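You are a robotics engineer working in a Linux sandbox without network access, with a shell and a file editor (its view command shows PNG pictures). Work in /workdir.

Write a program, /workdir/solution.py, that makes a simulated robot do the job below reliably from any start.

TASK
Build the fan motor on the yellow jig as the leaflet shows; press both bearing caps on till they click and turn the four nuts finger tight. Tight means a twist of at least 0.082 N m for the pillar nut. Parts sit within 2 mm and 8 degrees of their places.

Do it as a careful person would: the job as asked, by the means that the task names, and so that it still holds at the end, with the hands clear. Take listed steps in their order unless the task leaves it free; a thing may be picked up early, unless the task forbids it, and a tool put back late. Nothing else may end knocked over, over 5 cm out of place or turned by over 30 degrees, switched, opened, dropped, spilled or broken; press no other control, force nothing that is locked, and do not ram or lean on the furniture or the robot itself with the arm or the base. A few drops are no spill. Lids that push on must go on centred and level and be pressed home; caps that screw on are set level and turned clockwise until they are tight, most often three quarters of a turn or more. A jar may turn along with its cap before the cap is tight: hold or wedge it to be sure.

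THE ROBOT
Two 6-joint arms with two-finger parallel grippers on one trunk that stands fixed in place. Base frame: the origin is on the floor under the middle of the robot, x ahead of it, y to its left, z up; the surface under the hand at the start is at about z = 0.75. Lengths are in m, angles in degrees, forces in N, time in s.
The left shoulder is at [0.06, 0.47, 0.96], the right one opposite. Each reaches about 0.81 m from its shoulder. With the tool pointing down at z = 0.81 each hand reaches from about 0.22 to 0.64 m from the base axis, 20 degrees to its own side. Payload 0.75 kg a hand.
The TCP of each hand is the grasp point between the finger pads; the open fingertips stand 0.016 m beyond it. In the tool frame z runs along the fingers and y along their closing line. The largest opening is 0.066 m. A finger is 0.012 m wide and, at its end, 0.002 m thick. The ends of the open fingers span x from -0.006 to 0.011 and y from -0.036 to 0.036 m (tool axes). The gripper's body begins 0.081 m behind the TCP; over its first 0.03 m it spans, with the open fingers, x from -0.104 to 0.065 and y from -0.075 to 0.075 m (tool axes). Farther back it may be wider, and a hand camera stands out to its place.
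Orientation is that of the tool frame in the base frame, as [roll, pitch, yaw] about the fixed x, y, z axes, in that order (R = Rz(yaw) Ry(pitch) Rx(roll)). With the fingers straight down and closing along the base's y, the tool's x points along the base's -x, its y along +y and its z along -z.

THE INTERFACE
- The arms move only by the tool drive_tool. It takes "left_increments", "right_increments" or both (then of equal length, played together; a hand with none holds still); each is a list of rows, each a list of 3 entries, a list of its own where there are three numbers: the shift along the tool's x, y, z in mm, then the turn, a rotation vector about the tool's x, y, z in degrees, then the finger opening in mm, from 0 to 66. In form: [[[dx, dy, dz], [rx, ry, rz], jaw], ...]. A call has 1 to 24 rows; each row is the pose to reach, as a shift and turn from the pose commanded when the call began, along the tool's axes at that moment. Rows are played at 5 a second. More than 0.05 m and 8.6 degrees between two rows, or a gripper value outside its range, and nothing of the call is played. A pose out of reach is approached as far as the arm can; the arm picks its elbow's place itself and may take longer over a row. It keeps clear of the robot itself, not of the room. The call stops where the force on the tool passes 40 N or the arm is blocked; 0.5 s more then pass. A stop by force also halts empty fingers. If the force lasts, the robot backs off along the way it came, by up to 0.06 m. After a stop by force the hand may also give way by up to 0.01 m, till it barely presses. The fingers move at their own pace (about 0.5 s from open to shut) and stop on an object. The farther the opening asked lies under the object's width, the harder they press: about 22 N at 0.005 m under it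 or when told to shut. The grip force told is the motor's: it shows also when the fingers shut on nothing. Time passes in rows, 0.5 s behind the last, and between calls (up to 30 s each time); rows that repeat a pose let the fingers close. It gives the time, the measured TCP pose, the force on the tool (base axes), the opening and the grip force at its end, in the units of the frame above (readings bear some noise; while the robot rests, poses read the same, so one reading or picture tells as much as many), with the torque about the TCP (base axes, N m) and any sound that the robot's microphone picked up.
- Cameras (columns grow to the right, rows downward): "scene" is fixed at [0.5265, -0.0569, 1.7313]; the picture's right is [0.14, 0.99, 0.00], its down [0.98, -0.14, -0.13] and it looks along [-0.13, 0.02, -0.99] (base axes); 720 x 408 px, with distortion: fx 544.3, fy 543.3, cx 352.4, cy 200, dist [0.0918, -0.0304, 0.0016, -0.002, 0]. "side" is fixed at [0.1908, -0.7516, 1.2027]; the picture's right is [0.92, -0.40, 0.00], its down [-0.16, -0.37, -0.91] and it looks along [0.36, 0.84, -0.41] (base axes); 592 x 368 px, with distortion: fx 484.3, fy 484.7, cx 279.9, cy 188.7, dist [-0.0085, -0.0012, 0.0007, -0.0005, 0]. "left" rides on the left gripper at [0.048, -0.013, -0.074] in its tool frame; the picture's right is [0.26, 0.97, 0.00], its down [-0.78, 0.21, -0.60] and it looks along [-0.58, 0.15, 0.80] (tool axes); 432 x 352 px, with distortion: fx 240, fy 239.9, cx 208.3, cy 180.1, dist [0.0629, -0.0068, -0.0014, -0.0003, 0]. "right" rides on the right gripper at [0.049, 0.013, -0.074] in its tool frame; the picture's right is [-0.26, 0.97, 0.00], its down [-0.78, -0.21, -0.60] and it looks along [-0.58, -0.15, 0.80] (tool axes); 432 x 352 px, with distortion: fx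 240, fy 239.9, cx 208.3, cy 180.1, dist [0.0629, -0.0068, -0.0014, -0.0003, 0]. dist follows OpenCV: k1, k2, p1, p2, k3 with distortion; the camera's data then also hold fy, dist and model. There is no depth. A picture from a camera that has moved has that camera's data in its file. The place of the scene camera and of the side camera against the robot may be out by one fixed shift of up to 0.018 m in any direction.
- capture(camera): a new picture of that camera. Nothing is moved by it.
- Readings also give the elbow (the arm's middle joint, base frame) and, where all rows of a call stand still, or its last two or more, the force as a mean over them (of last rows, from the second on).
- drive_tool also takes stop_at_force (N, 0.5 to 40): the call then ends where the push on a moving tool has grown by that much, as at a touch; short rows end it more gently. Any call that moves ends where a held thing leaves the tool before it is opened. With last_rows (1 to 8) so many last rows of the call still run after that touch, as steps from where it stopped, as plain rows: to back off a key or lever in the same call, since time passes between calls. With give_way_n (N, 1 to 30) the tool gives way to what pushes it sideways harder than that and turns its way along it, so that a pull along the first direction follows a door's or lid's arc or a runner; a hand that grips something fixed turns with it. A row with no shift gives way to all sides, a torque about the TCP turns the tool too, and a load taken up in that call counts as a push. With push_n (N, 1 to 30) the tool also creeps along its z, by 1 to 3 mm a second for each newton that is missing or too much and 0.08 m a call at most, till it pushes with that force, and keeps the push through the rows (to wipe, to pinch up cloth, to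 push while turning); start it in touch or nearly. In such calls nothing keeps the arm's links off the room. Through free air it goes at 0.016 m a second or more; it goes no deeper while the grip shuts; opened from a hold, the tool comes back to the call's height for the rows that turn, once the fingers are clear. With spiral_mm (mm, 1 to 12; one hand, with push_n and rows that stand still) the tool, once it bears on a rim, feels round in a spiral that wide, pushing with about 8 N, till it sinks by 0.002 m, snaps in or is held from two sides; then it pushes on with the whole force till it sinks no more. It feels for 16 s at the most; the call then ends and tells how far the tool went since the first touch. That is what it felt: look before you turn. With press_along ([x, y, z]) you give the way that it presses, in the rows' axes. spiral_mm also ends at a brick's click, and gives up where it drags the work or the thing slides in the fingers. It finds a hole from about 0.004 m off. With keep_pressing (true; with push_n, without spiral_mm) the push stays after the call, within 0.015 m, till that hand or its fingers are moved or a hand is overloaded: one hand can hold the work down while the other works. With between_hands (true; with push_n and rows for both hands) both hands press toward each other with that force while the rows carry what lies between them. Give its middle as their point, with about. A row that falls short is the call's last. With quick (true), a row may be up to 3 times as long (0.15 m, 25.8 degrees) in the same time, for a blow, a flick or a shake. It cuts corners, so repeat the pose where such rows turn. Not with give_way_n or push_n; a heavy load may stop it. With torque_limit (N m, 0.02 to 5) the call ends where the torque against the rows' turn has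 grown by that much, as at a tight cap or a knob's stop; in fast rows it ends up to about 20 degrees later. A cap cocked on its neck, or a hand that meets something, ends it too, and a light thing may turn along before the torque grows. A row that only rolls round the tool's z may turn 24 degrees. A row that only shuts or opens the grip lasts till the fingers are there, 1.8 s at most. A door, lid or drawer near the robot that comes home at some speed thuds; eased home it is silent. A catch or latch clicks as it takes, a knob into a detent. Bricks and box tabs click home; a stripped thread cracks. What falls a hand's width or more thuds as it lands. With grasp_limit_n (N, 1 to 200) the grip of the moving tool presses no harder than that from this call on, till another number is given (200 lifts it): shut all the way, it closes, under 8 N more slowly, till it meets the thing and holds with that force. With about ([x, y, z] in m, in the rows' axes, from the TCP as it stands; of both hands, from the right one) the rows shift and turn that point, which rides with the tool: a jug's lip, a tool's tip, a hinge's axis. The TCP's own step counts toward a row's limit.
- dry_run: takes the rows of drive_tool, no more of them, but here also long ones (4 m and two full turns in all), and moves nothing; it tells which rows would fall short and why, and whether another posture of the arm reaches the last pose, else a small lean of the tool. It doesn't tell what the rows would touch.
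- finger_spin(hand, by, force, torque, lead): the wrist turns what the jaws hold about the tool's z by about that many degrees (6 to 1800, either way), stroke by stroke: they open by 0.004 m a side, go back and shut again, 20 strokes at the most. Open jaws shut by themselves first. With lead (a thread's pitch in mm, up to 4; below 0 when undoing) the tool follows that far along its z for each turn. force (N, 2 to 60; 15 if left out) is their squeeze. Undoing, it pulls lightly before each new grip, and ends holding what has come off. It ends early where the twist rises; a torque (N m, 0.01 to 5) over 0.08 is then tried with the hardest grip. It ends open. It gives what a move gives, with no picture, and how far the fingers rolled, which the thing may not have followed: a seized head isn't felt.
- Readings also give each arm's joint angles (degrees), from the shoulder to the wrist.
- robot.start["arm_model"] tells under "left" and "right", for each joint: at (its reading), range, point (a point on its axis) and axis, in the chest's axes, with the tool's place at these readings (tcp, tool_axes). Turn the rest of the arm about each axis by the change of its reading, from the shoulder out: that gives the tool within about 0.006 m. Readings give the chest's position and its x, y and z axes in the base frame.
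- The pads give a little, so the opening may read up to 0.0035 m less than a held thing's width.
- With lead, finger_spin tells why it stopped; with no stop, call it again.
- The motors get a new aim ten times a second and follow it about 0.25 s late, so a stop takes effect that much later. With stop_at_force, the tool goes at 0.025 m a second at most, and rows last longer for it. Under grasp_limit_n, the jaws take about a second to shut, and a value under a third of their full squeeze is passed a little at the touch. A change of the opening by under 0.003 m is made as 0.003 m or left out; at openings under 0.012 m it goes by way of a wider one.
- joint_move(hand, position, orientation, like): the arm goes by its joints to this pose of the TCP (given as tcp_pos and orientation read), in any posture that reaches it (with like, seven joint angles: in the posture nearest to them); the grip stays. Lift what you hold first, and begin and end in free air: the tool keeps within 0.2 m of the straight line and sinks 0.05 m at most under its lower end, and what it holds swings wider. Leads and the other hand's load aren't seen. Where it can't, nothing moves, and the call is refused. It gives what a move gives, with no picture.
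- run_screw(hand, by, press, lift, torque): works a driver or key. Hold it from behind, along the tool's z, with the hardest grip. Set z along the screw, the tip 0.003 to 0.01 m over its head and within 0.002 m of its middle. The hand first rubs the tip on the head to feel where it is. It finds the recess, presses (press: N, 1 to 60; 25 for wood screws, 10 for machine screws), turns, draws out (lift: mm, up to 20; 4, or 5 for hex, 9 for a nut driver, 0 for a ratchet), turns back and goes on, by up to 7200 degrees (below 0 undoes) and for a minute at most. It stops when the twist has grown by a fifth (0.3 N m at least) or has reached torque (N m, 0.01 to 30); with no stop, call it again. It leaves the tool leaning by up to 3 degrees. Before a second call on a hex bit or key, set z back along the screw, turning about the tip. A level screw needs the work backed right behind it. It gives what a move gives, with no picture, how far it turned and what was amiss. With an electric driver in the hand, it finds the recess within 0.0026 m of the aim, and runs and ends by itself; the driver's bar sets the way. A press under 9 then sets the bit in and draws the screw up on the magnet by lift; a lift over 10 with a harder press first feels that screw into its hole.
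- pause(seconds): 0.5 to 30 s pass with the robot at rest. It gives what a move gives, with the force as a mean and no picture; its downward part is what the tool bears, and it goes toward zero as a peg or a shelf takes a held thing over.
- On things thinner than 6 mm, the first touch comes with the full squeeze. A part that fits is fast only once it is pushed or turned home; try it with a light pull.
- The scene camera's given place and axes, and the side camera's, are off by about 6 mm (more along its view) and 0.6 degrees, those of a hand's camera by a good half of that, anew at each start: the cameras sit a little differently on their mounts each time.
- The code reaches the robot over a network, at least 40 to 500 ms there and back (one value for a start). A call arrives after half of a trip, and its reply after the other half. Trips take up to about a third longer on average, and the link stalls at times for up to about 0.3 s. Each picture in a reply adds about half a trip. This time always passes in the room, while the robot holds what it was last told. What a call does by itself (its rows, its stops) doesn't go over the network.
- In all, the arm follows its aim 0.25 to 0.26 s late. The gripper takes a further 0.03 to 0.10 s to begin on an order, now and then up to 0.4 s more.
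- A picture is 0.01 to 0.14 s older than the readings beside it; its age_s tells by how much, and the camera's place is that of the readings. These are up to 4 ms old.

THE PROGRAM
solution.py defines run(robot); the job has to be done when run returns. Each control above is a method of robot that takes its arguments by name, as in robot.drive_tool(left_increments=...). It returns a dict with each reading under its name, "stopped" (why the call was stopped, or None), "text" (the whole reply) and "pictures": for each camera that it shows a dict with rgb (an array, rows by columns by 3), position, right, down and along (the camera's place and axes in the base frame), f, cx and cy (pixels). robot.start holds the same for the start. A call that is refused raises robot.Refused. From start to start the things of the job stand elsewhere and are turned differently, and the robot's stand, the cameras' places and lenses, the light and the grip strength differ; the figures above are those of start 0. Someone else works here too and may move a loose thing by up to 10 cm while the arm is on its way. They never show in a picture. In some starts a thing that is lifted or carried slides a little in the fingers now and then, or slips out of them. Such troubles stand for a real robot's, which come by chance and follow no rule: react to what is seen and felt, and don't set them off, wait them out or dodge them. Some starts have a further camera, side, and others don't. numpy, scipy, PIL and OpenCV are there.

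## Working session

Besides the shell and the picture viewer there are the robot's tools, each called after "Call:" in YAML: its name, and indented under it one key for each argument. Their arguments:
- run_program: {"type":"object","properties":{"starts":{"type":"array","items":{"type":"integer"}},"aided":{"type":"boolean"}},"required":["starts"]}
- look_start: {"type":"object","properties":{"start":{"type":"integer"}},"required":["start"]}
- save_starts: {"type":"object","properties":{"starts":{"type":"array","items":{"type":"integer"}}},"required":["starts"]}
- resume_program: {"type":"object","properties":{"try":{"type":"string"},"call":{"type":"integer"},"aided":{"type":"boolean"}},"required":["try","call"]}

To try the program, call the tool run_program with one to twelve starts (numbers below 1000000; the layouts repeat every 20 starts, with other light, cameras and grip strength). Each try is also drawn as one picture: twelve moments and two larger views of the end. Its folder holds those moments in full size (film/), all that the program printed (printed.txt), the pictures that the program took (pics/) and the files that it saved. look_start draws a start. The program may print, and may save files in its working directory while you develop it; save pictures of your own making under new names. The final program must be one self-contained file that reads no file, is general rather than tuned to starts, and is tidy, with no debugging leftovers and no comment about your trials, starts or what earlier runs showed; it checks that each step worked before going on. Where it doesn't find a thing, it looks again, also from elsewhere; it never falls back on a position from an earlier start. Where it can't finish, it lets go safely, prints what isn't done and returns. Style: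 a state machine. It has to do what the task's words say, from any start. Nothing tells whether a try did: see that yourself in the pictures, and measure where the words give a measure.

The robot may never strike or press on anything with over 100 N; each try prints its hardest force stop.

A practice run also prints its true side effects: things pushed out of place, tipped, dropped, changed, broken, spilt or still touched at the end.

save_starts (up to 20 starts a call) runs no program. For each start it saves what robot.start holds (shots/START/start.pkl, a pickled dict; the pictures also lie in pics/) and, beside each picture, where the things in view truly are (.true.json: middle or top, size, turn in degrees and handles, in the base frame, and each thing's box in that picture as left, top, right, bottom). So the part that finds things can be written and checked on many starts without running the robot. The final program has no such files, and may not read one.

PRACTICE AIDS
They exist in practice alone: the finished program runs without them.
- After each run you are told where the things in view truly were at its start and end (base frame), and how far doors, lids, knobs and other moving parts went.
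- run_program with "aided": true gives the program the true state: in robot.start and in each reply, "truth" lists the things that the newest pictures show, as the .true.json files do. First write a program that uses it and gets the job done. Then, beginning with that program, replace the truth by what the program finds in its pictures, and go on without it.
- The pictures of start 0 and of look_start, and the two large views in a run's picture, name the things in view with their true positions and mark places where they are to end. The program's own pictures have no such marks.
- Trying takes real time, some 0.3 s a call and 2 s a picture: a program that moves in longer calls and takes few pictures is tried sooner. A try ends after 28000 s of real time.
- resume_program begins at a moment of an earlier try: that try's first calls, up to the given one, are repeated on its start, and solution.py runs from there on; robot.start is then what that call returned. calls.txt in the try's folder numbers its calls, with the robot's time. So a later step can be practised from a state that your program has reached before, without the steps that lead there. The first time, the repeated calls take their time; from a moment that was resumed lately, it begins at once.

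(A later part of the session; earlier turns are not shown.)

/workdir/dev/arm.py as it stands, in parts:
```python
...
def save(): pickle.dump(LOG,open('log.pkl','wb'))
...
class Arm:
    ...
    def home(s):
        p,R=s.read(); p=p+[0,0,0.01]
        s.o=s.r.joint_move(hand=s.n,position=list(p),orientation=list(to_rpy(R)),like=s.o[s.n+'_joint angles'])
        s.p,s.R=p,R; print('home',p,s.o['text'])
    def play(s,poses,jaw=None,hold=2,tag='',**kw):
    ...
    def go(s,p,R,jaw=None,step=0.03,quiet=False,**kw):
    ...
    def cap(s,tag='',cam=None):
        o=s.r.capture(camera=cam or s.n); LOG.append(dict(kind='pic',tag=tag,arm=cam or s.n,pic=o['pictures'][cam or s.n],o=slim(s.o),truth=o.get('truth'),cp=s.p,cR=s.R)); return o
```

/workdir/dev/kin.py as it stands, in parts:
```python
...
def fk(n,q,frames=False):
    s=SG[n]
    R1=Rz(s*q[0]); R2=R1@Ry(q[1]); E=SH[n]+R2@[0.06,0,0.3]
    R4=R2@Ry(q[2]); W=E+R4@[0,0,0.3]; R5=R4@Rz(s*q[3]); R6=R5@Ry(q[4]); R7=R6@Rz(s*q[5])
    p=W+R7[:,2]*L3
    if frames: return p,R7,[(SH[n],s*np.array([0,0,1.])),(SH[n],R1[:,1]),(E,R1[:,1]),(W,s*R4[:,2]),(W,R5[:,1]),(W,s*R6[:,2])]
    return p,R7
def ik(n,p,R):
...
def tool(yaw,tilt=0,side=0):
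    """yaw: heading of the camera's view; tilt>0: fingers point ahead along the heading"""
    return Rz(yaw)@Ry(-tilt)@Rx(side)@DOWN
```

View /workdir/v/b.png

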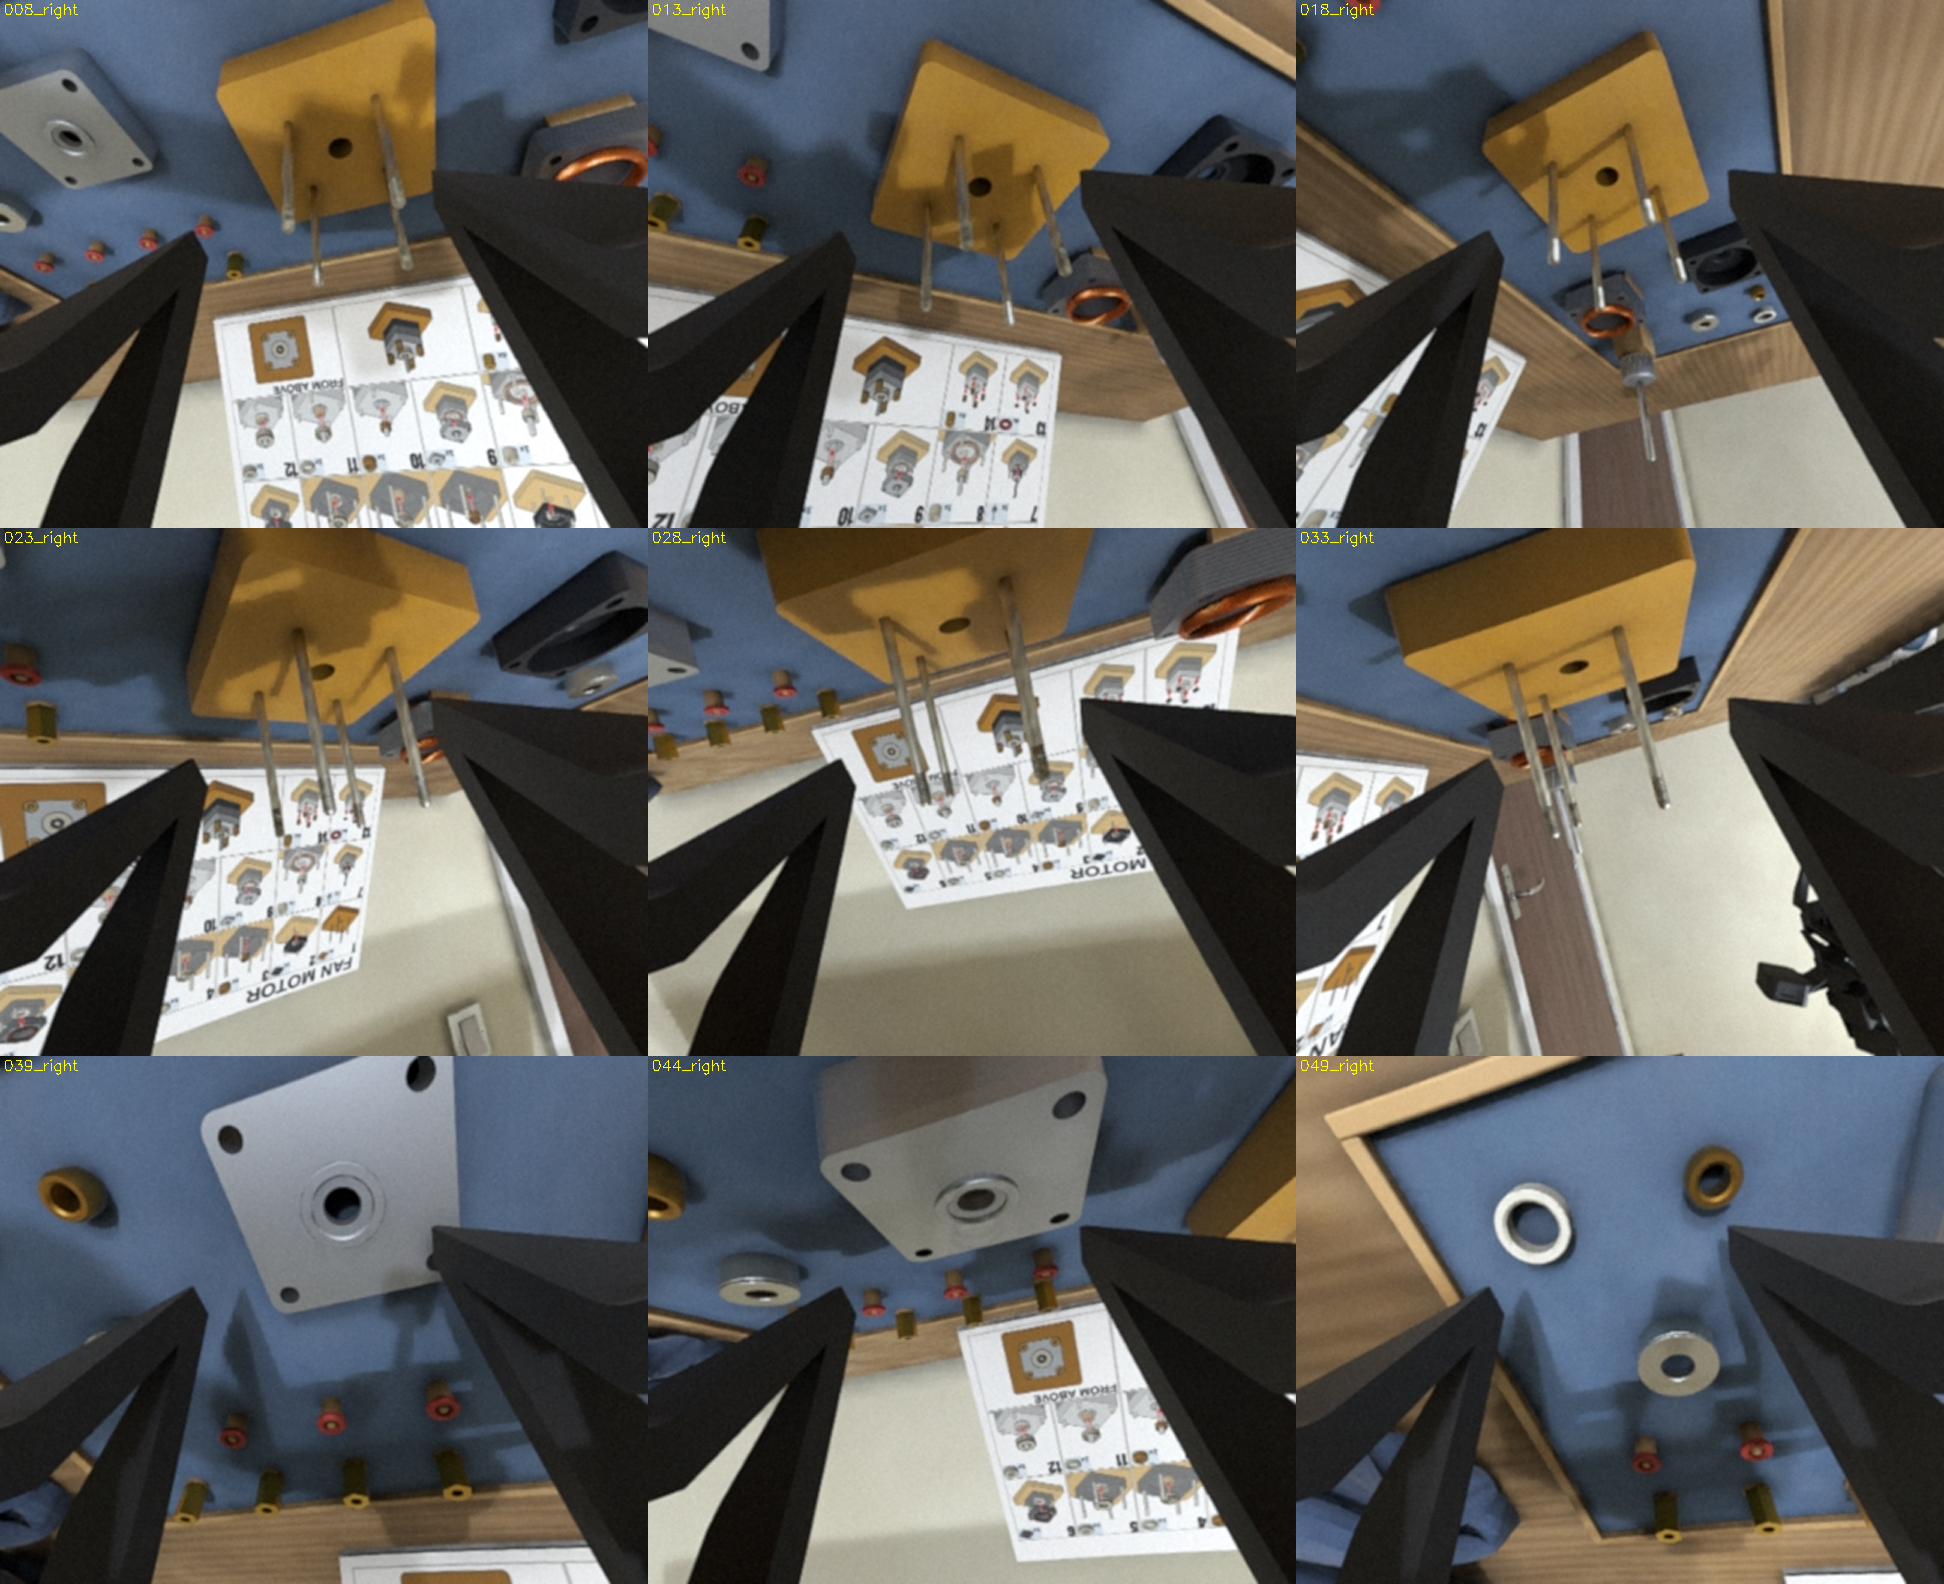

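View /workdir/v/c.png

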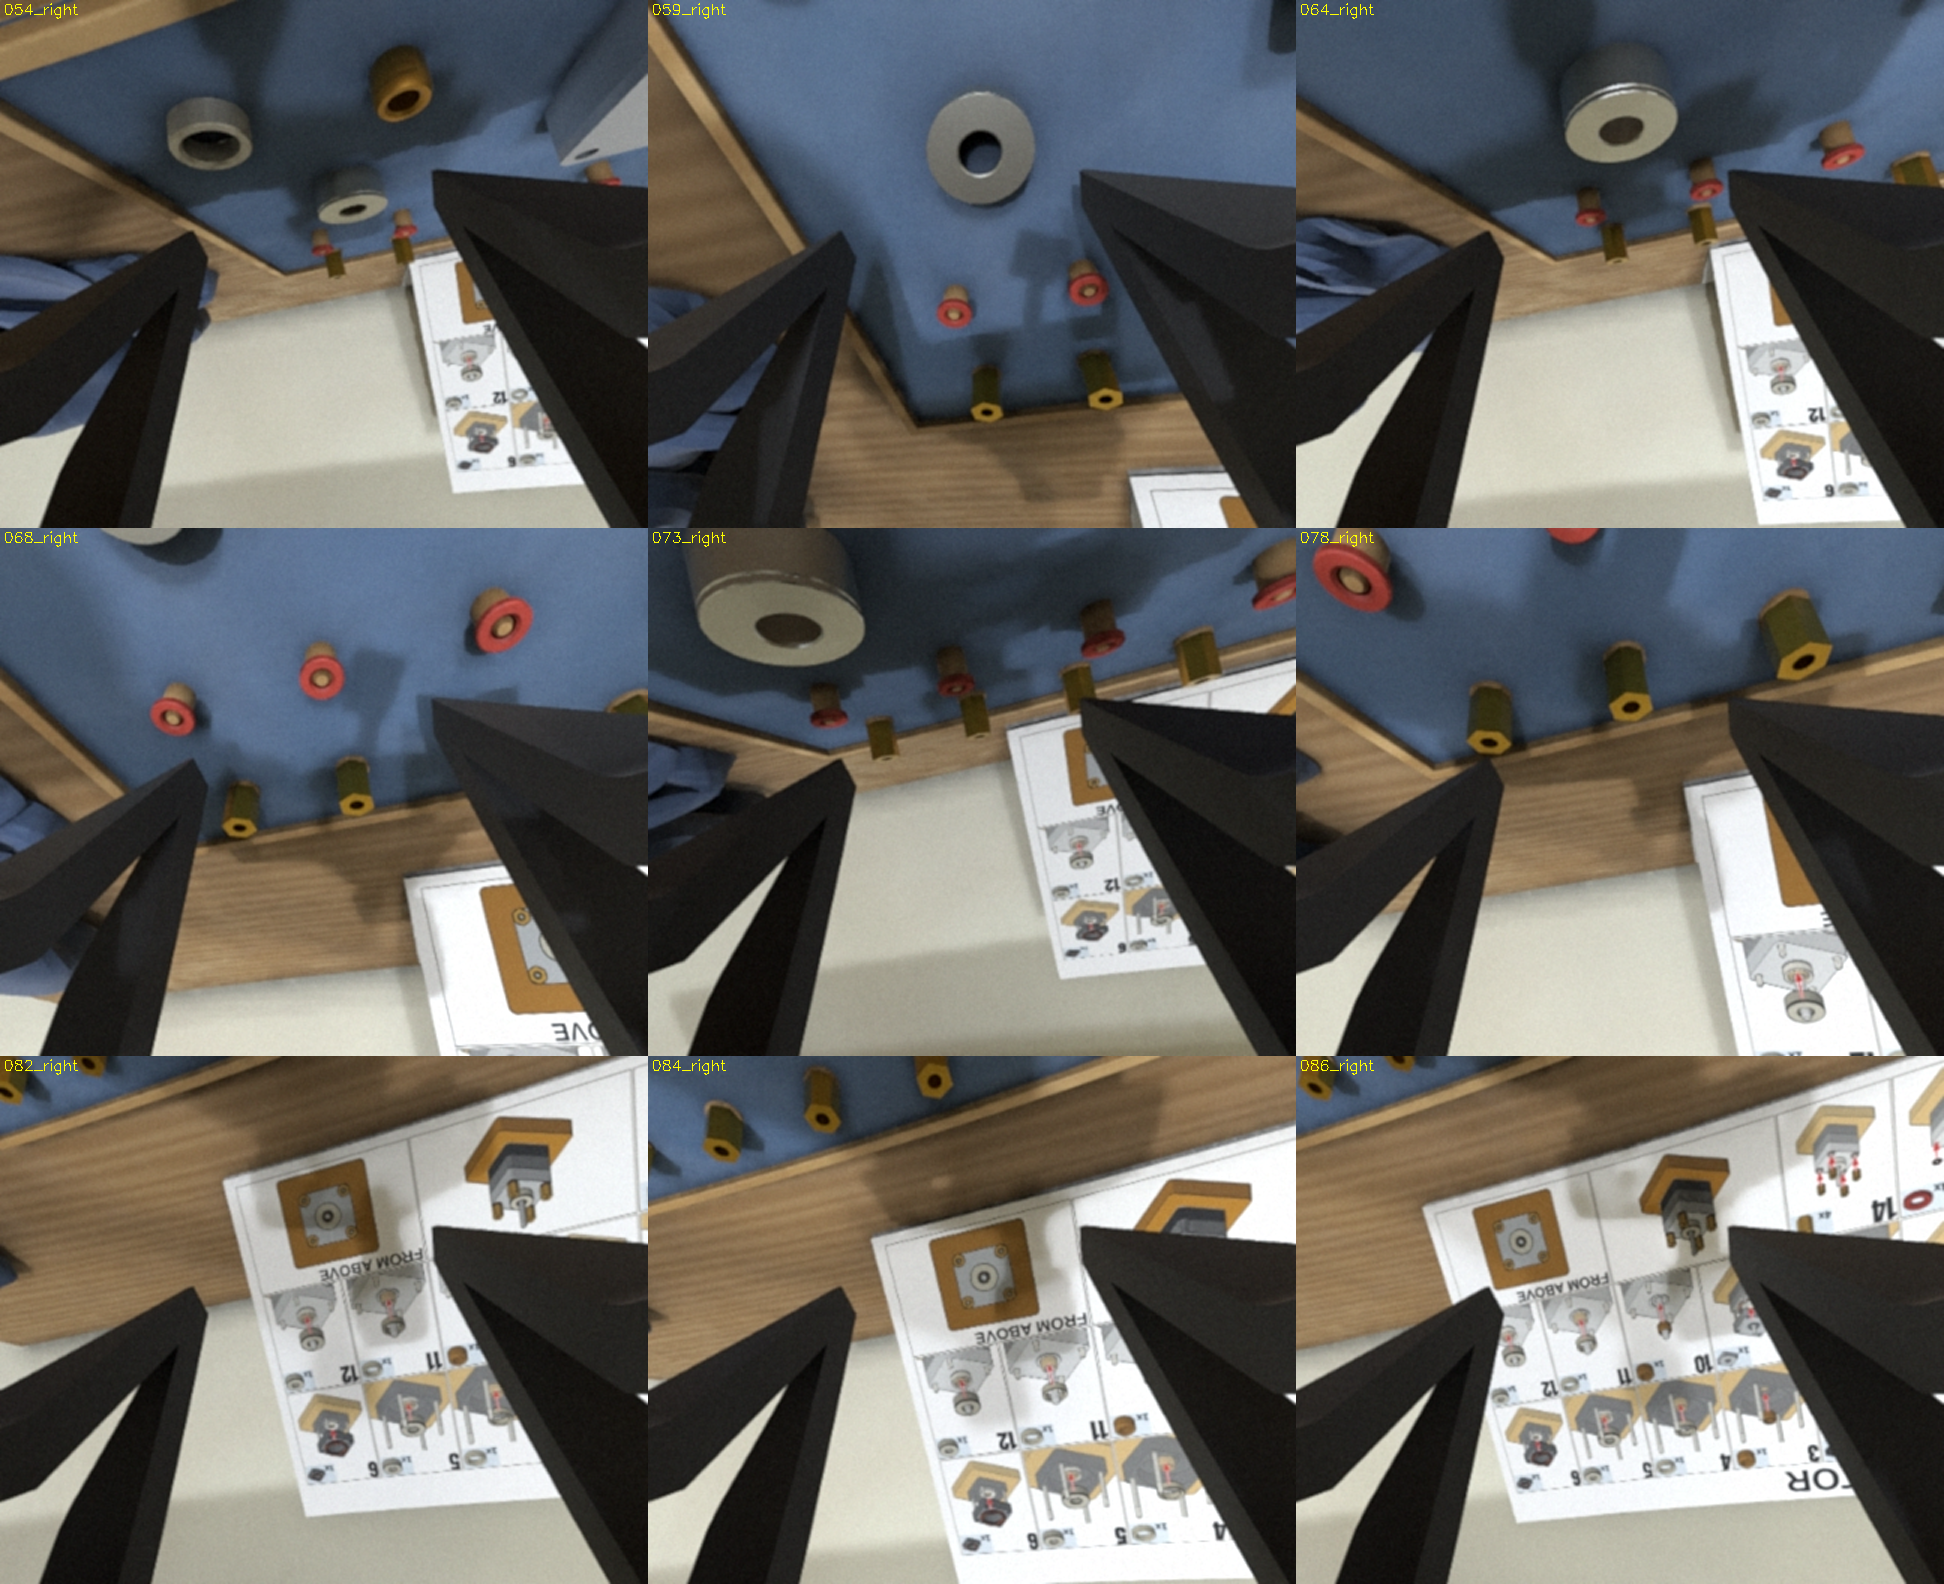

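View /workdir/v/a.png

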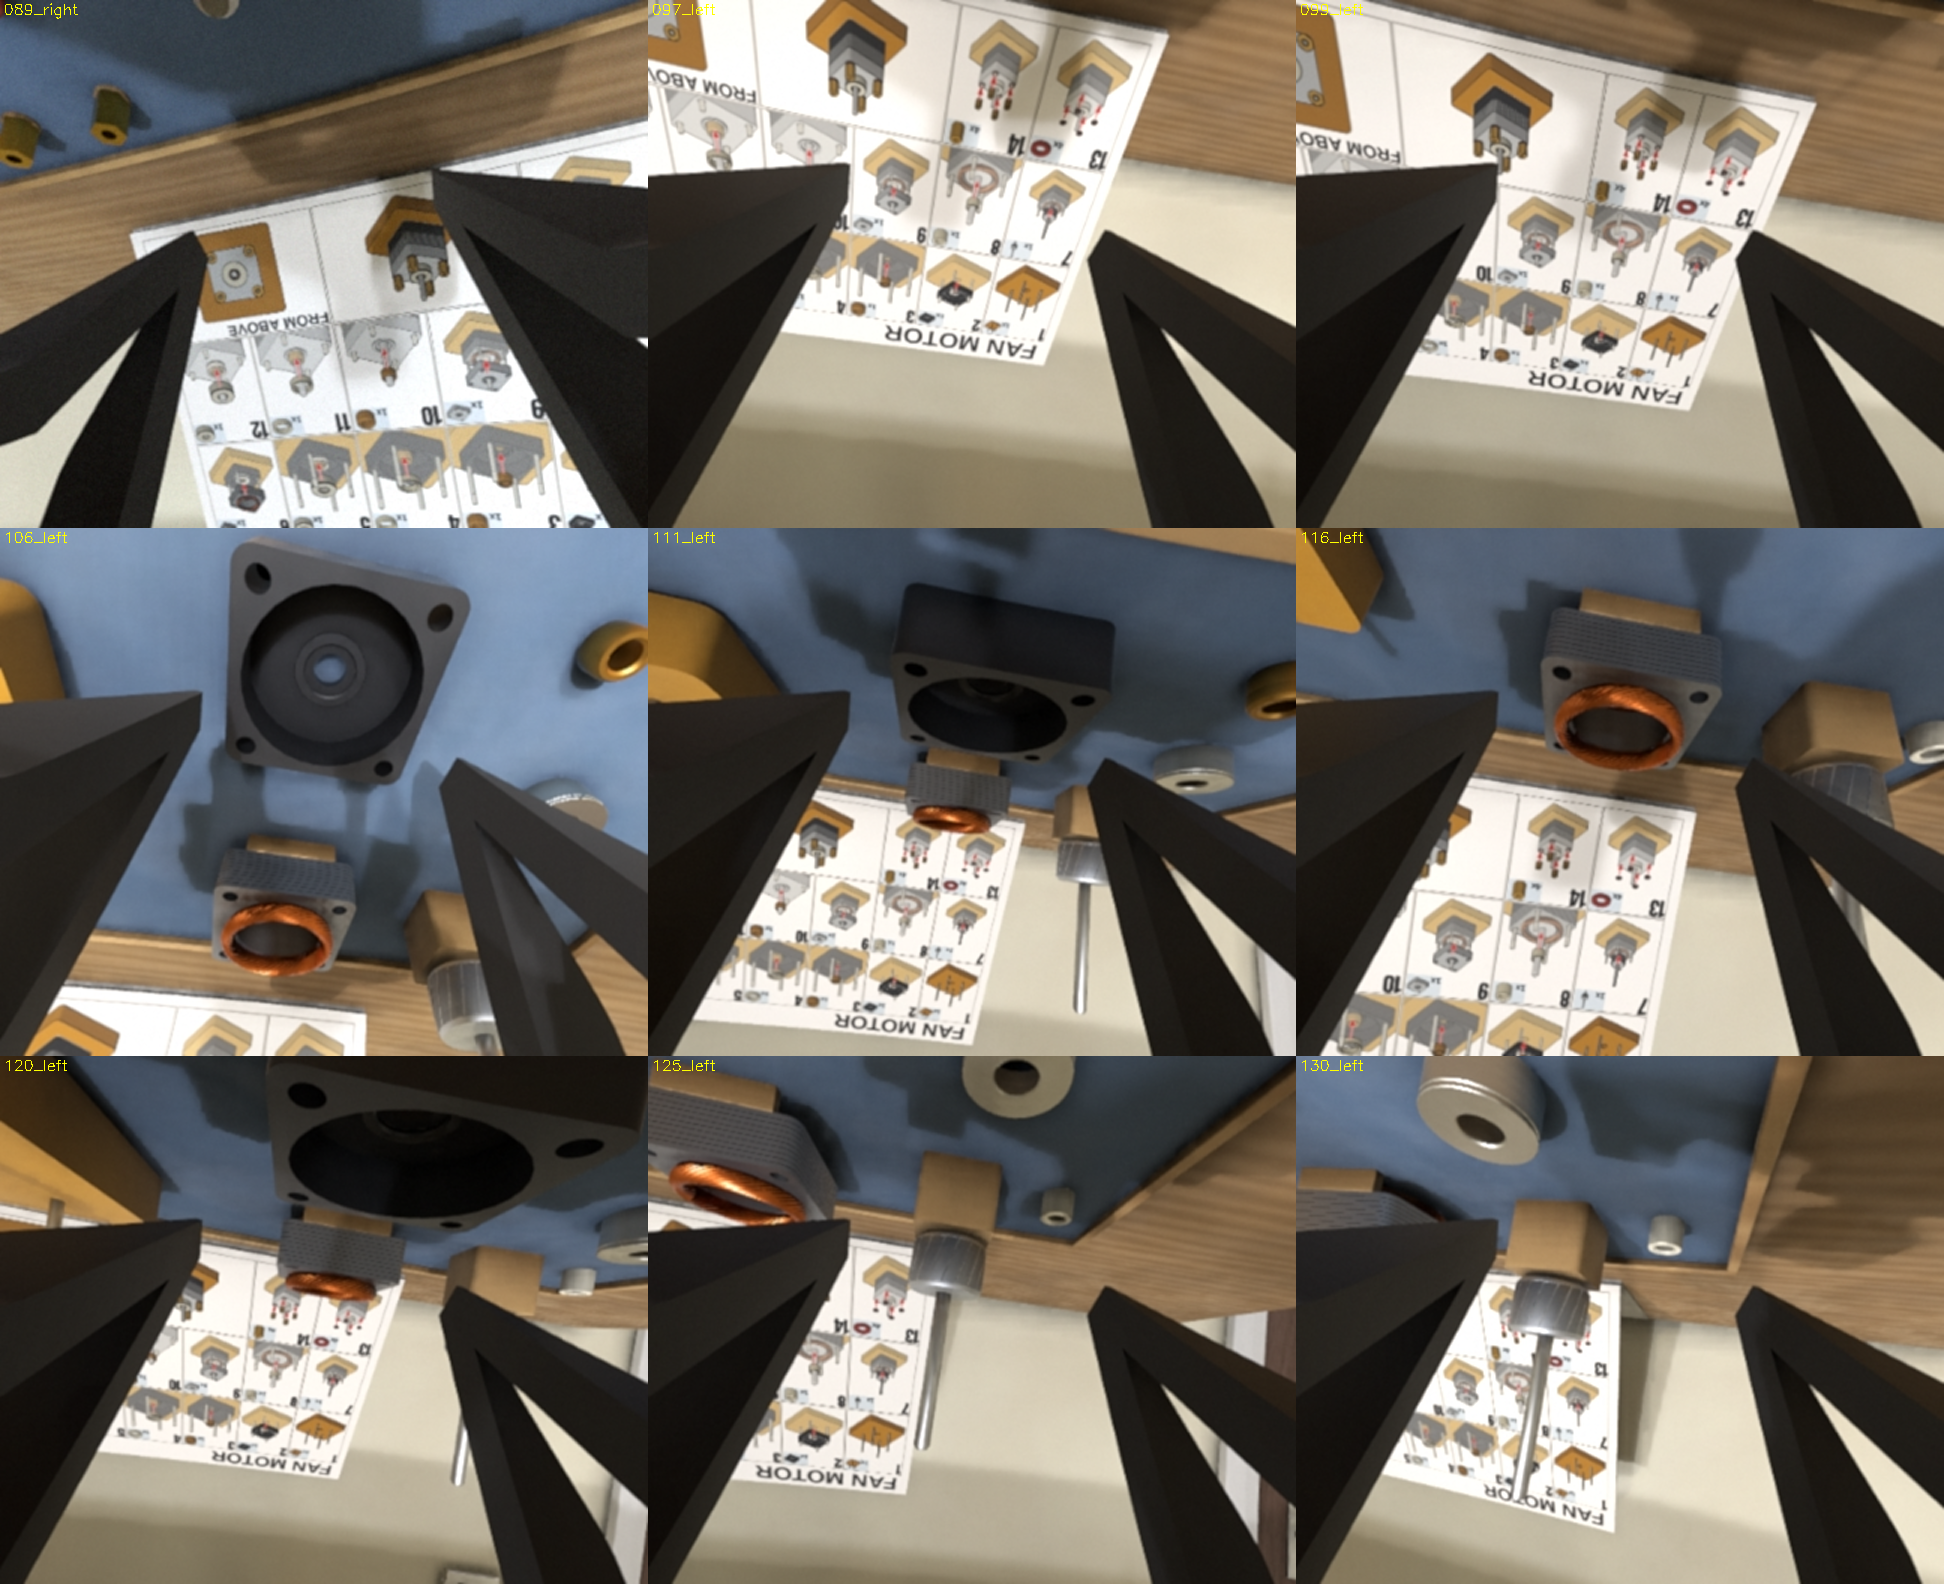

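```bash
cd /workdir; cat > solution.py <<'EOF'
import sys,time; sys.path.insert(0,'/workdir/dev')
from arm import *
def run(robot):
    t0=time.time()
    L=Arm(robot,'left'); R=Arm(robot,'right')
    L.home(); R.home()
    L.go([0.33,0.25,1.0],tool(0))
    R.go([0.47,-0.11,0.93],tool(40,20))
    T=tool(40,15)
    R.go([0.50,-0.08,0.905],T)
    q0=ik('right',R.p,R.R); print(q0)
    seq=list(np.arange(0,2.01,0.25))+list(np.arange(1.75,-2.01,-0.25))+list(np.arange(-1.75,2.01,0.25))
    for k,s in enumerate(seq):
        q=q0+s*np.array([0.6,-1,1.5,1,1,1])
        R.play([fk('right',q)],hold=1,tag='hyst')
        if k%2==0: R.cap('hyst')
    o=robot.pause(seconds=5); print(o['right_tcp_pos'],R.o['right_tcp_pos'])
    R.go([0.40,-0.15,0.95],tool(0,20))
    R.go([0.33,-0.15,0.85],tool(0,0))
    for j in (66,50,35,20,10,0):
        R.go(R.p,R.R,jaw=j,hold=5); R.cap('finger'); print(R.o['right_finger_gap'])
    R.go([0.33,-0.15,0.87],tool(0,0),jaw=30)
    L.go([0.33,0.12,0.92],tool(-90,40))
    L.go([0.33,0.03,0.85],tool(-90,45))
    for yaw in (0,45,90):
        R.go([0.33,-0.12,0.87],tool(yaw,0)); L.cap('other')
    print(robot.dry_run(right_increments=[[[0,0,-10],[0,0,0],30],[[-400,0,-10],[0,0,0],30]])['text'])
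    save()
    print('real',time.time()-t0, t0)
EOF
```

```text
(no output)
```

Call:
run_program:
  starts: [2,3,8]

```text
start 2: the program ran to its end; ended at 91 s after 92 calls; force stops 0; side effects: none; picture: runs/004_start2/film.png
truly, at the start (base frame, m): rear end bell middle [0.475, 0.075, 0.768], turned -90.0 degrees; front end bell middle [0.475, -0.195, 0.769], turned -90.0 degrees; stator middle [0.585, 0.075, 0.778], turned -90.0 degrees; armature middle [0.595, 0.165, 0.825], turned -90.0 degrees; nylon spacer middle [0.595, 0.215, 0.764], turned -90.0 degrees; shaft bush middle [0.455, 0.155, 0.763], turned -90.0 degrees; felt ring middle [0.455, 0.208, 0.762], turned -90.0 degrees; shaft bush middle [0.455, -0.275, 0.763], turned -90.0 degrees; felt ring middle [0.455, -0.328, 0.762], turned -90.0 degrees; fibre washer middle [0.57, -0.175, 0.769], turned -90.0 degrees; fibre washer middle [0.57, -0.223, 0.769], turned -90.0 degrees; fibre washer middle [0.57, -0.271, 0.769], turned -90.0 degrees; fibre washer middle [0.57, -0.319, 0.769], turned -90.0 degrees; bearing cap middle [0.515, 0.175, 0.764], turned -90.0 degrees; bearing cap middle [0.515, -0.295, 0.764], turned -90.0 degrees; pillar nut middle [0.62, -0.175, 0.769], turned -90.0 degrees
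truly, at the end (base frame, m): rear end bell middle [0.475, 0.075, 0.768], turned -90.0 degrees; front end bell middle [0.475, -0.195, 0.769], turned -90.0 degrees; stator middle [0.585, 0.075, 0.778], turned -90.0 degrees; armature middle [0.595, 0.165, 0.825], turned -90.0 degrees; nylon spacer middle [0.595, 0.215, 0.764], turned -90.0 degrees; shaft bush middle [0.455, 0.155, 0.763], turned -90.0 degrees; felt ring middle [0.455, 0.208, 0.762], turned -90.0 degrees; shaft bush middle [0.455, -0.275, 0.763], turned -90.0 degrees; felt ring middle [0.455, -0.328, 0.762], turned -90.0 degrees; fibre washer middle [0.57, -0.175, 0.769], turned -90.0 degrees; fibre washer middle [0.57, -0.223, 0.769], turned -90.0 degrees; fibre washer middle [0.57, -0.271, 0.769], turned -90.0 degrees; fibre washer middle [0.57, -0.319, 0.769], turned -90.0 degrees; bearing cap middle [0.515, 0.175, 0.764], turned -90.0 degrees; bearing cap middle [0.515, -0.295, 0.764], turned -90.0 degrees; pillar nut middle [0.62, -0.175, 0.769], turned -90.0 degrees
0, 89.2, 39.8]
right_elbow: [0.1282, -0.4132, 1.253]
chest position: [0.0003, 0.0, 0.9599]
chest axes: [[1.0, 0.0, 0.0], [0.0, 1.0, 0.0], [0.0, 0.0, 1.0]]
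left cmd [0.33 0.25 1.  ] err [  0.3   1.2 -10.9] [1.1 1.4 0.2] q [39.0, 0.6, 0.0, 103.1, 0.1, 78.1, 39.1] 3.9
right cmd [ 0.47 -0.11  0.93] err [-4.7 -3.2 -7.2] [-1.   1.3 -0.3] q [41.6, 27.2, 0.0, 79.7, -0.6, 54.7, 2.1] 6.7
right cmd [ 0.5   -0.08   0.905] err [-1.9 -3.4 -8.9] [-0.8  0.9 -0.1] q [41.6, 41.1, 0.0, 59.8, -0.6, 65.4, 1.9] 8.2
[41.7022296  40.56213736 59.22541622 -0.48518551 65.21954947  1.84762572]
[0.4732, -0.0825, 0.8841] [0.4734, -0.0825, 0.883]
right cmd [ 0.4  -0.15  0.95] err [  0.   -1.8 -15. ] [-1.4  1.5  0.2] q [49.4, 16.9, 0.0, 93.6, -17.2, 59.4, 56.4] 62.0
right cmd [ 0.33 -0.15  0.85] err [ 2.3 -1.7 -1.5] [-0.4 -0.1 -0.4] q [49.6, 22.5, 0.0, 101.1, -0.4, 56.7, 50.2] 64.3
right cmd [ 0.33 -0.15  0.85] err [ 2.1 -1.8 -1.8] [-0.5 -0.1 -0.4] q [49.6, 22.5, 0.0, 101.1, -0.4, 56.7, 50.2] 66.1
0.066
right cmd [ 0.33 -0.15  0.85] err [ 0.7 -1.1 -2.1] [-0.2  0.3  0.1] q [49.6, 22.6, 0.0, 101.1, 0.2, 56.7, 49.3] 68.3
0.0499
right cmd [ 0.33 -0.15  0.85] err [ 0.6 -1.2 -2.4] [-0.2  0.4  0.1] q [49.6, 22.6, 0.0, 101.2, 0.2, 56.7, 49.3] 70.5
0.035
right cmd [ 0.33 -0.15  0.85] err [ 0.5 -1.3 -2.6] [-0.3  0.4  0.1] q [49.6, 22.6, 0.0, 101.2, 0.2, 56.7, 49.3] 72.7
0.0199
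right cmd [ 0.33 -0.15  0.85] err [ 0.4 -1.4 -2.8] [-0.3  0.4  0.1] q [49.6, 22.7, 0.0, 101.2, 0.2, 56.7, 49.3] 74.9
0.0101
right cmd [ 0.33 -0.15  0.85] err [ 0.3 -1.7 -3.1] [-0.4  0.5  0.1] q [49.6, 22.7, 0.0, 101.2, 0.2, 56.8, 49.3] 77.1
0.0
right cmd [ 0.33 -0.15  0.87] err [ -2.2  -4.7 -14.1] [-1.7  1.6  0.1] q [49.6, 22.1, 0.0, 100.2, 0.2, 60.1, 49.3] 78.5
left cmd [0.33 0.12 0.92] err [ 0.7  1.5 -1.9] [0.6 0.5 0.1] q [39.2, 9.3, 0.0, 116.2, 51.1, 39.6, -87.0] 82.3
left cmd [0.33 0.03 0.85] err [-4.1  4.6 -8.2] [ 0.9  0.6 -0.1] q [47.9, 27.1, 0.0, 108.5, 73.7, 29.5, -104.2] 84.3
right cmd [ 0.33 -0.12  0.87] err [-2.  -2.8 -4.8] [-0.7  0.7  0.4] q [52.2, 24.5, 0.0, 94.1, 0.2, 62.5, 51.7] 85.5
right cmd [ 0.33 -0.12  0.87] err [-1.9 -2.5 -4.8] [-0.6  0.8 -0.4] q [52.2, 24.5, 0.0, 94.0, 0.2, 62.5, 7.5] 88.1
right cmd [ 0.33 -0.12  0.87] err [-0.6 -3.2 -5.2] [-0.8  0.4 -0.2] q [52.3, 24.6, 0.0, 94.1, -0.2, 62.2, -37.5] 90.5
right hand would fall short: row 2 (row 2: the arm would meet the other arm; short by 0.288 m and 0.0 degrees; no clear posture reaches the last pose from here)
real 72.675950050354 1798128643.8708525

start 3: the program ran to its end; ended at 90 s after 92 calls; force stops 0; side effects: none; picture: runs/004_start3/film.png
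truly, at the start (base frame, m): rear end bell middle [0.475, 0.075, 0.768], turned -90.0 degrees; front end bell middle [0.475, -0.195, 0.769], turned -90.0 degrees; stator middle [0.585, 0.075, 0.778], turned -90.0 degrees; armature middle [0.595, 0.165, 0.825], turned -90.0 degrees; nylon spacer middle [0.595, 0.215, 0.764], turned -90.0 degrees; shaft bush middle [0.455, 0.155, 0.763], turned -90.0 degrees; felt ring middle [0.455, 0.208, 0.762], turned -90.0 degrees; shaft bush middle [0.455, -0.275, 0.763], turned -90.0 degrees; felt ring middle [0.455, -0.328, 0.762], turned -90.0 degrees; fibre washer middle [0.57, -0.175, 0.769], turned -90.0 degrees; fibre washer middle [0.57, -0.223, 0.769], turned -90.0 degrees; fibre washer middle [0.57, -0.271, 0.769], turned -90.0 degrees; fibre washer middle [0.57, -0.319, 0.769], turned -90.0 degrees; bearing cap middle [0.515, 0.175, 0.764], turned -90.0 degrees; bearing cap middle [0.515, -0.295, 0.764], turned -90.0 degrees; pillar nut middle [0.62, -0.175, 0.769], turned -90.0 degrees
truly, at the end (base frame, m): rear end bell middle [0.475, 0.075, 0.768], turned -90.0 degrees; front end bell middle [0.475, -0.195, 0.769], turned -90.0 degrees; stator middle [0.585, 0.075, 0.778], turned -90.0 degrees; armature middle [0.595, 0.165, 0.825], turned -90.0 degrees; nylon spacer middle [0.595, 0.215, 0.764], turned -90.0 degrees; shaft bush middle [0.455, 0.155, 0.763], turned -90.0 degrees; felt ring middle [0.455, 0.208, 0.762], turned -90.0 degrees; shaft bush middle [0.455, -0.275, 0.763], turned -90.0 degrees; felt ring middle [0.455, -0.328, 0.762], turned -90.0 degrees; fibre washer middle [0.57, -0.175, 0.769], turned -90.0 degrees; fibre washer middle [0.57, -0.223, 0.769], turned -90.0 degrees; fibre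 washer middle [0.57, -0.271, 0.769], turned -90.0 degrees; fibre washer middle [0.57, -0.319, 0.769], turned -90.0 degrees; bearing cap middle [0.515, 0.175, 0.764], turned -90.0 degrees; bearing cap middle [0.515, -0.295, 0.764], turned -90.0 degrees; pillar nut middle [0.62, -0.175, 0.769], turned -90.0 degrees
, 95.8, 49.7]
right_elbow: [0.1158, -0.4039, 1.2531]
chest position: [-0.0002, -0.0, 0.9601]
chest axes: [[1.0, 0.0, 0.0], [0.0, 1.0, 0.0], [0.0, 0.0, 1.0]]
left cmd [0.33 0.25 1.  ] err [ 0.1 -1.2 -8.9] [ 1.1  1.3 -0. ] q [39.3, 0.6, 0.0, 102.6, 0.0, 78.5, 39.2] 3.7
right cmd [ 0.47 -0.11  0.93] err [-4.  -3.  -8.7] [-1.   1.1 -0.2] q [41.6, 27.4, 0.0, 79.7, -0.9, 54.5, 2.2] 6.7
right cmd [ 0.5   -0.08   0.905] err [-1.8 -2.9 -9.3] [-0.7  0.6 -0.2] q [41.6, 41.0, 0.0, 60.1, -0.7, 64.8, 1.9] 8.1
[41.7022296  40.56213736 59.22541622 -0.48518551 65.21954947  1.84762572]
[0.4722, -0.0821, 0.8844] [0.4725, -0.0826, 0.8828]
right cmd [ 0.4  -0.15  0.95] err [ -1.6  -1.1 -14.1] [-1.3  1.2 -0.1] q [49.7, 16.6, 0.0, 93.9, -17.6, 59.2, 57.1] 60.9
right cmd [ 0.33 -0.15  0.85] err [-0.4 -1.9 -2.6] [-0.5  0.2 -0.1] q [49.8, 22.5, 0.0, 101.4, -0.1, 56.7, 49.9] 63.2
right cmd [ 0.33 -0.15  0.85] err [-0.7 -1.9 -2.8] [-0.5  0.3 -0.1] q [49.8, 22.5, 0.0, 101.4, -0.1, 56.7, 49.9] 65.0
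0.066
right cmd [ 0.33 -0.15  0.85] err [-1.  -1.7 -2.8] [-0.5  0.4 -0.2] q [49.8, 22.5, 0.0, 101.4, 0.0, 56.7, 49.9] 67.2
0.05
right cmd [ 0.33 -0.15  0.85] err [-1.4 -1.7 -3.1] [-0.5  0.5 -0.2] q [49.8, 22.6, 0.0, 101.4, 0.1, 56.7, 49.9] 69.3
0.035
right cmd [ 0.33 -0.15  0.85] err [-1.6 -1.6 -3.3] [-0.6  0.4 -0.3] q [49.9, 22.6, 0.0, 101.4, -0.1, 56.8, 50.2] 71.5
0.0201
right cmd [ 0.33 -0.15  0.85] err [-2.3 -2.  -3.9] [-0.8  0.6 -0.3] q [49.9, 22.7, 0.0, 101.4, 0.0, 56.9, 50.2] 73.7
0.01
right cmd [ 0.33 -0.15  0.85] err [-3.  -1.5 -4. ] [-0.6  0.7  0.3] q [49.9, 22.7, 0.0, 101.4, 0.2, 56.9, 49.5] 75.8
0.0
right cmd [ 0.33 -0.15  0.87] err [ -5.1  -4.4 -15.7] [-1.5  1.5 -0.1] q [49.9, 21.9, 0.0, 100.9, 0.2, 59.4, 49.8] 77.2
left cmd [0.33 0.12 0.92] err [ 0.3  1.2 -2. ] [ 0.3  0.5 -0.1] q [39.2, 9.2, 0.0, 116.5, 51.7, 39.5, -87.8] 81.0
left cmd [0.33 0.03 0.85] err [-3.5  5.7 -7.5] [1.1 0.9 0.2] q [47.8, 26.9, 0.0, 108.6, 73.1, 29.5, -103.4] 83.1
right cmd [ 0.33 -0.12  0.87] err [-3.9 -3.6 -5.6] [-0.6  0.6 -0.1] q [52.4, 24.2, 0.0, 94.8, 0.1, 61.9, 52.4] 84.3
right cmd [ 0.33 -0.12  0.87] err [-3.5 -3.  -5.8] [-0.6  0.6  0.2] q [52.4, 24.3, 0.0, 94.6, 0.2, 62.0, 7.1] 86.9
right cmd [ 0.33 -0.12  0.87] err [-2.9 -3.4 -5.7] [-0.7  0.5 -0.2] q [52.4, 24.3, 0.0, 94.5, 0.0, 62.0, -37.4] 89.3
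right hand would fall short: row 2 (row 2: the arm would meet the other arm; short by 0.29 m and 0.0 degrees; no clear posture reaches the last pose from here)
real 70.70773077011108 1798128646.4092355

start 8: the program ran to its end; ended at 90 s after 92 calls; force stops 0; side effects: none; picture: runs/004_start8/film.png
truly, at the start (base frame, m): rear end bell middle [0.475, 0.075, 0.768], turned -90.0 degrees; front end bell middle [0.475, -0.195, 0.769], turned -90.0 degrees; stator middle [0.585, 0.075, 0.778], turned -90.0 degrees; armature middle [0.595, 0.165, 0.825], turned -90.0 degrees; nylon spacer middle [0.595, 0.215, 0.764], turned -90.0 degrees; shaft bush middle [0.455, 0.155, 0.763], turned -90.0 degrees; felt ring middle [0.455, 0.208, 0.762], turned -90.0 degrees; shaft bush middle [0.455, -0.275, 0.763], turned -90.0 degrees; felt ring middle [0.455, -0.328, 0.762], turned -90.0 degrees; fibre washer middle [0.57, -0.175, 0.769], turned -90.0 degrees; fibre washer middle [0.57, -0.223, 0.769], turned -90.0 degrees; fibre washer middle [0.57, -0.271, 0.769], turned -90.0 degrees; fibre washer middle [0.57, -0.319, 0.769], turned -90.0 degrees; bearing cap middle [0.515, 0.175, 0.764], turned -90.0 degrees; bearing cap middle [0.515, -0.295, 0.764], turned -90.0 degrees; pillar nut middle [0.62, -0.175, 0.769], turned -90.0 degrees
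truly, at the end (base frame, m): rear end bell middle [0.475, 0.075, 0.768], turned -90.0 degrees; front end bell middle [0.475, -0.195, 0.769], turned -90.0 degrees; stator middle [0.585, 0.075, 0.778], turned -90.0 degrees; armature middle [0.595, 0.165, 0.825], turned -90.0 degrees; nylon spacer middle [0.595, 0.215, 0.764], turned -90.0 degrees; shaft bush middle [0.455, 0.155, 0.763], turned -90.0 degrees; felt ring middle [0.455, 0.208, 0.762], turned -90.0 degrees; shaft bush middle [0.455, -0.275, 0.763], turned -90.0 degrees; felt ring middle [0.455, -0.328, 0.762], turned -90.0 degrees; fibre washer middle [0.57, -0.175, 0.769], turned -90.0 degrees; fibre washer middle [0.57, -0.223, 0.769], turned -90.0 degrees; fibre washer middle [0.57, -0.271, 0.769], turned -90.0 degrees; fibre washer middle [0.57, -0.319, 0.769], turned -90.0 degrees; bearing cap middle [0.515, 0.175, 0.764], turned -90.0 degrees; bearing cap middle [0.515, -0.295, 0.764], turned -90.0 degrees; pillar nut middle [0.62, -0.175, 0.769], turned -90.0 degrees
.2, -0.1, 94.7, 38.1]
right_elbow: [0.097, -0.4401, 1.262]
chest position: [-0.0002, -0.0001, 0.96]
chest axes: [[1.0, 0.0, 0.0], [0.0, 1.0, 0.0], [0.0, 0.0, 1.0]]
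left cmd [0.33 0.25 1.  ] err [-0.8  0.5 -6.5] [0.8 1.  0.1] q [39.2, 0.0, 0.0, 102.9, 0.0, 78.5, 39.3] 4.1
right cmd [ 0.47 -0.11  0.93] err [-2.4 -4.8 -9.7] [-0.8  1.1 -0.4] q [41.2, 27.3, 0.0, 80.1, -0.5, 54.1, 1.8] 7.1
right cmd [ 0.5   -0.08   0.905] err [-2.1 -3.5 -8.3] [-0.8  0.8 -0. ] q [41.6, 40.9, 0.0, 60.0, -0.6, 65.2, 1.7] 8.6
[41.7022296  40.56213736 59.22541622 -0.48518551 65.21954947  1.84762572]
[0.4729, -0.0819, 0.8839] [0.4733, -0.0818, 0.883]
right cmd [ 0.4  -0.15  0.95] err [ -1.5  -2.2 -13.9] [-1.3  1.3 -0.1] q [49.6, 16.5, 0.0, 94.0, -17.5, 59.3, 57.0] 62.2
right cmd [ 0.33 -0.15  0.85] err [-1.8 -2.  -1.9] [-0.4  0.  -0. ] q [50.0, 22.2, 0.0, 101.8, -0.3, 56.4, 50.1] 64.4
right cmd [ 0.33 -0.15  0.85] err [-2.  -2.1 -2.3] [-0.4  0.  -0.1] q [50.0, 22.2, 0.0, 101.8, -0.2, 56.4, 50.1] 66.2
0.066
right cmd [ 0.33 -0.15  0.85] err [-2.7 -2.1 -2.6] [-0.4  0.1 -0.1] q [50.0, 22.2, 0.0, 101.9, -0.2, 56.4, 50.1] 68.4
0.05
right cmd [ 0.33 -0.15  0.85] err [-3.  -2.1 -2.8] [-0.4  0.2 -0.2] q [50.0, 22.2, 0.0, 101.9, -0.1, 56.4, 50.1] 70.4
0.035
right cmd [ 0.33 -0.15  0.85] err [-3.  -2.  -3.1] [-0.4  0.3 -0.2] q [50.0, 22.3, 0.0, 101.9, 0.0, 56.4, 50.1] 72.6
0.02
right cmd [ 0.33 -0.15  0.85] err [-3.7 -2.2 -4.6] [-0.6  0.5 -0.2] q [50.0, 22.5, 0.0, 101.9, 0.1, 56.4, 50.1] 74.6
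0.01
right cmd [ 0.33 -0.15  0.85] err [-3.4 -2.7 -4.7] [-0.7  0.4 -0.3] q [50.0, 22.5, 0.0, 101.9, -0.1, 56.5, 50.3] 76.6
0.0
right cmd [ 0.33 -0.15  0.87] err [ -6.5  -5.7 -14.3] [-1.6  1.4  0.3] q [50.0, 21.5, 0.0, 101.3, 0.1, 59.4, 49.6] 78.0
left cmd [0.33 0.12 0.92] err [-0.5  1.7 -2.3] [0.5 0.2 0.2] q [39.3, 8.9, 0.0, 116.8, 51.6, 39.0, -87.5] 81.8
left cmd [0.33 0.03 0.85] err [-3.8  5.8 -7.8] [1.2 1.  0. ] q [47.8, 27.0, 0.0, 108.4, 72.6, 29.8, -102.9] 83.8
right cmd [ 0.33 -0.12  0.87] err [-4.6 -4.3 -6.3] [-0.6  0.6  0.5] q [52.4, 24.1, 0.0, 95.1, 0.2, 61.7, 51.8] 85.1
right cmd [ 0.33 -0.12  0.87] err [-2.7 -3.2 -6.1] [-0.8  0.5 -0.3] q [52.4, 24.4, 0.0, 94.4, 0.0, 62.1, 7.6] 87.7
right cmd [ 0.33 -0.12  0.87] err [-2.9 -2.8 -6.1] [-0.6  0.6 -0. ] q [52.4, 24.5, 0.0, 94.4, 0.1, 62.1, -37.7] 90.0
right hand would fall short: row 2 (row 2: the arm would meet the other arm; short by 0.289 m and 0.0 degrees; no clear posture reaches the last pose from here)
real 70.60849809646606 1798128645.367739
```

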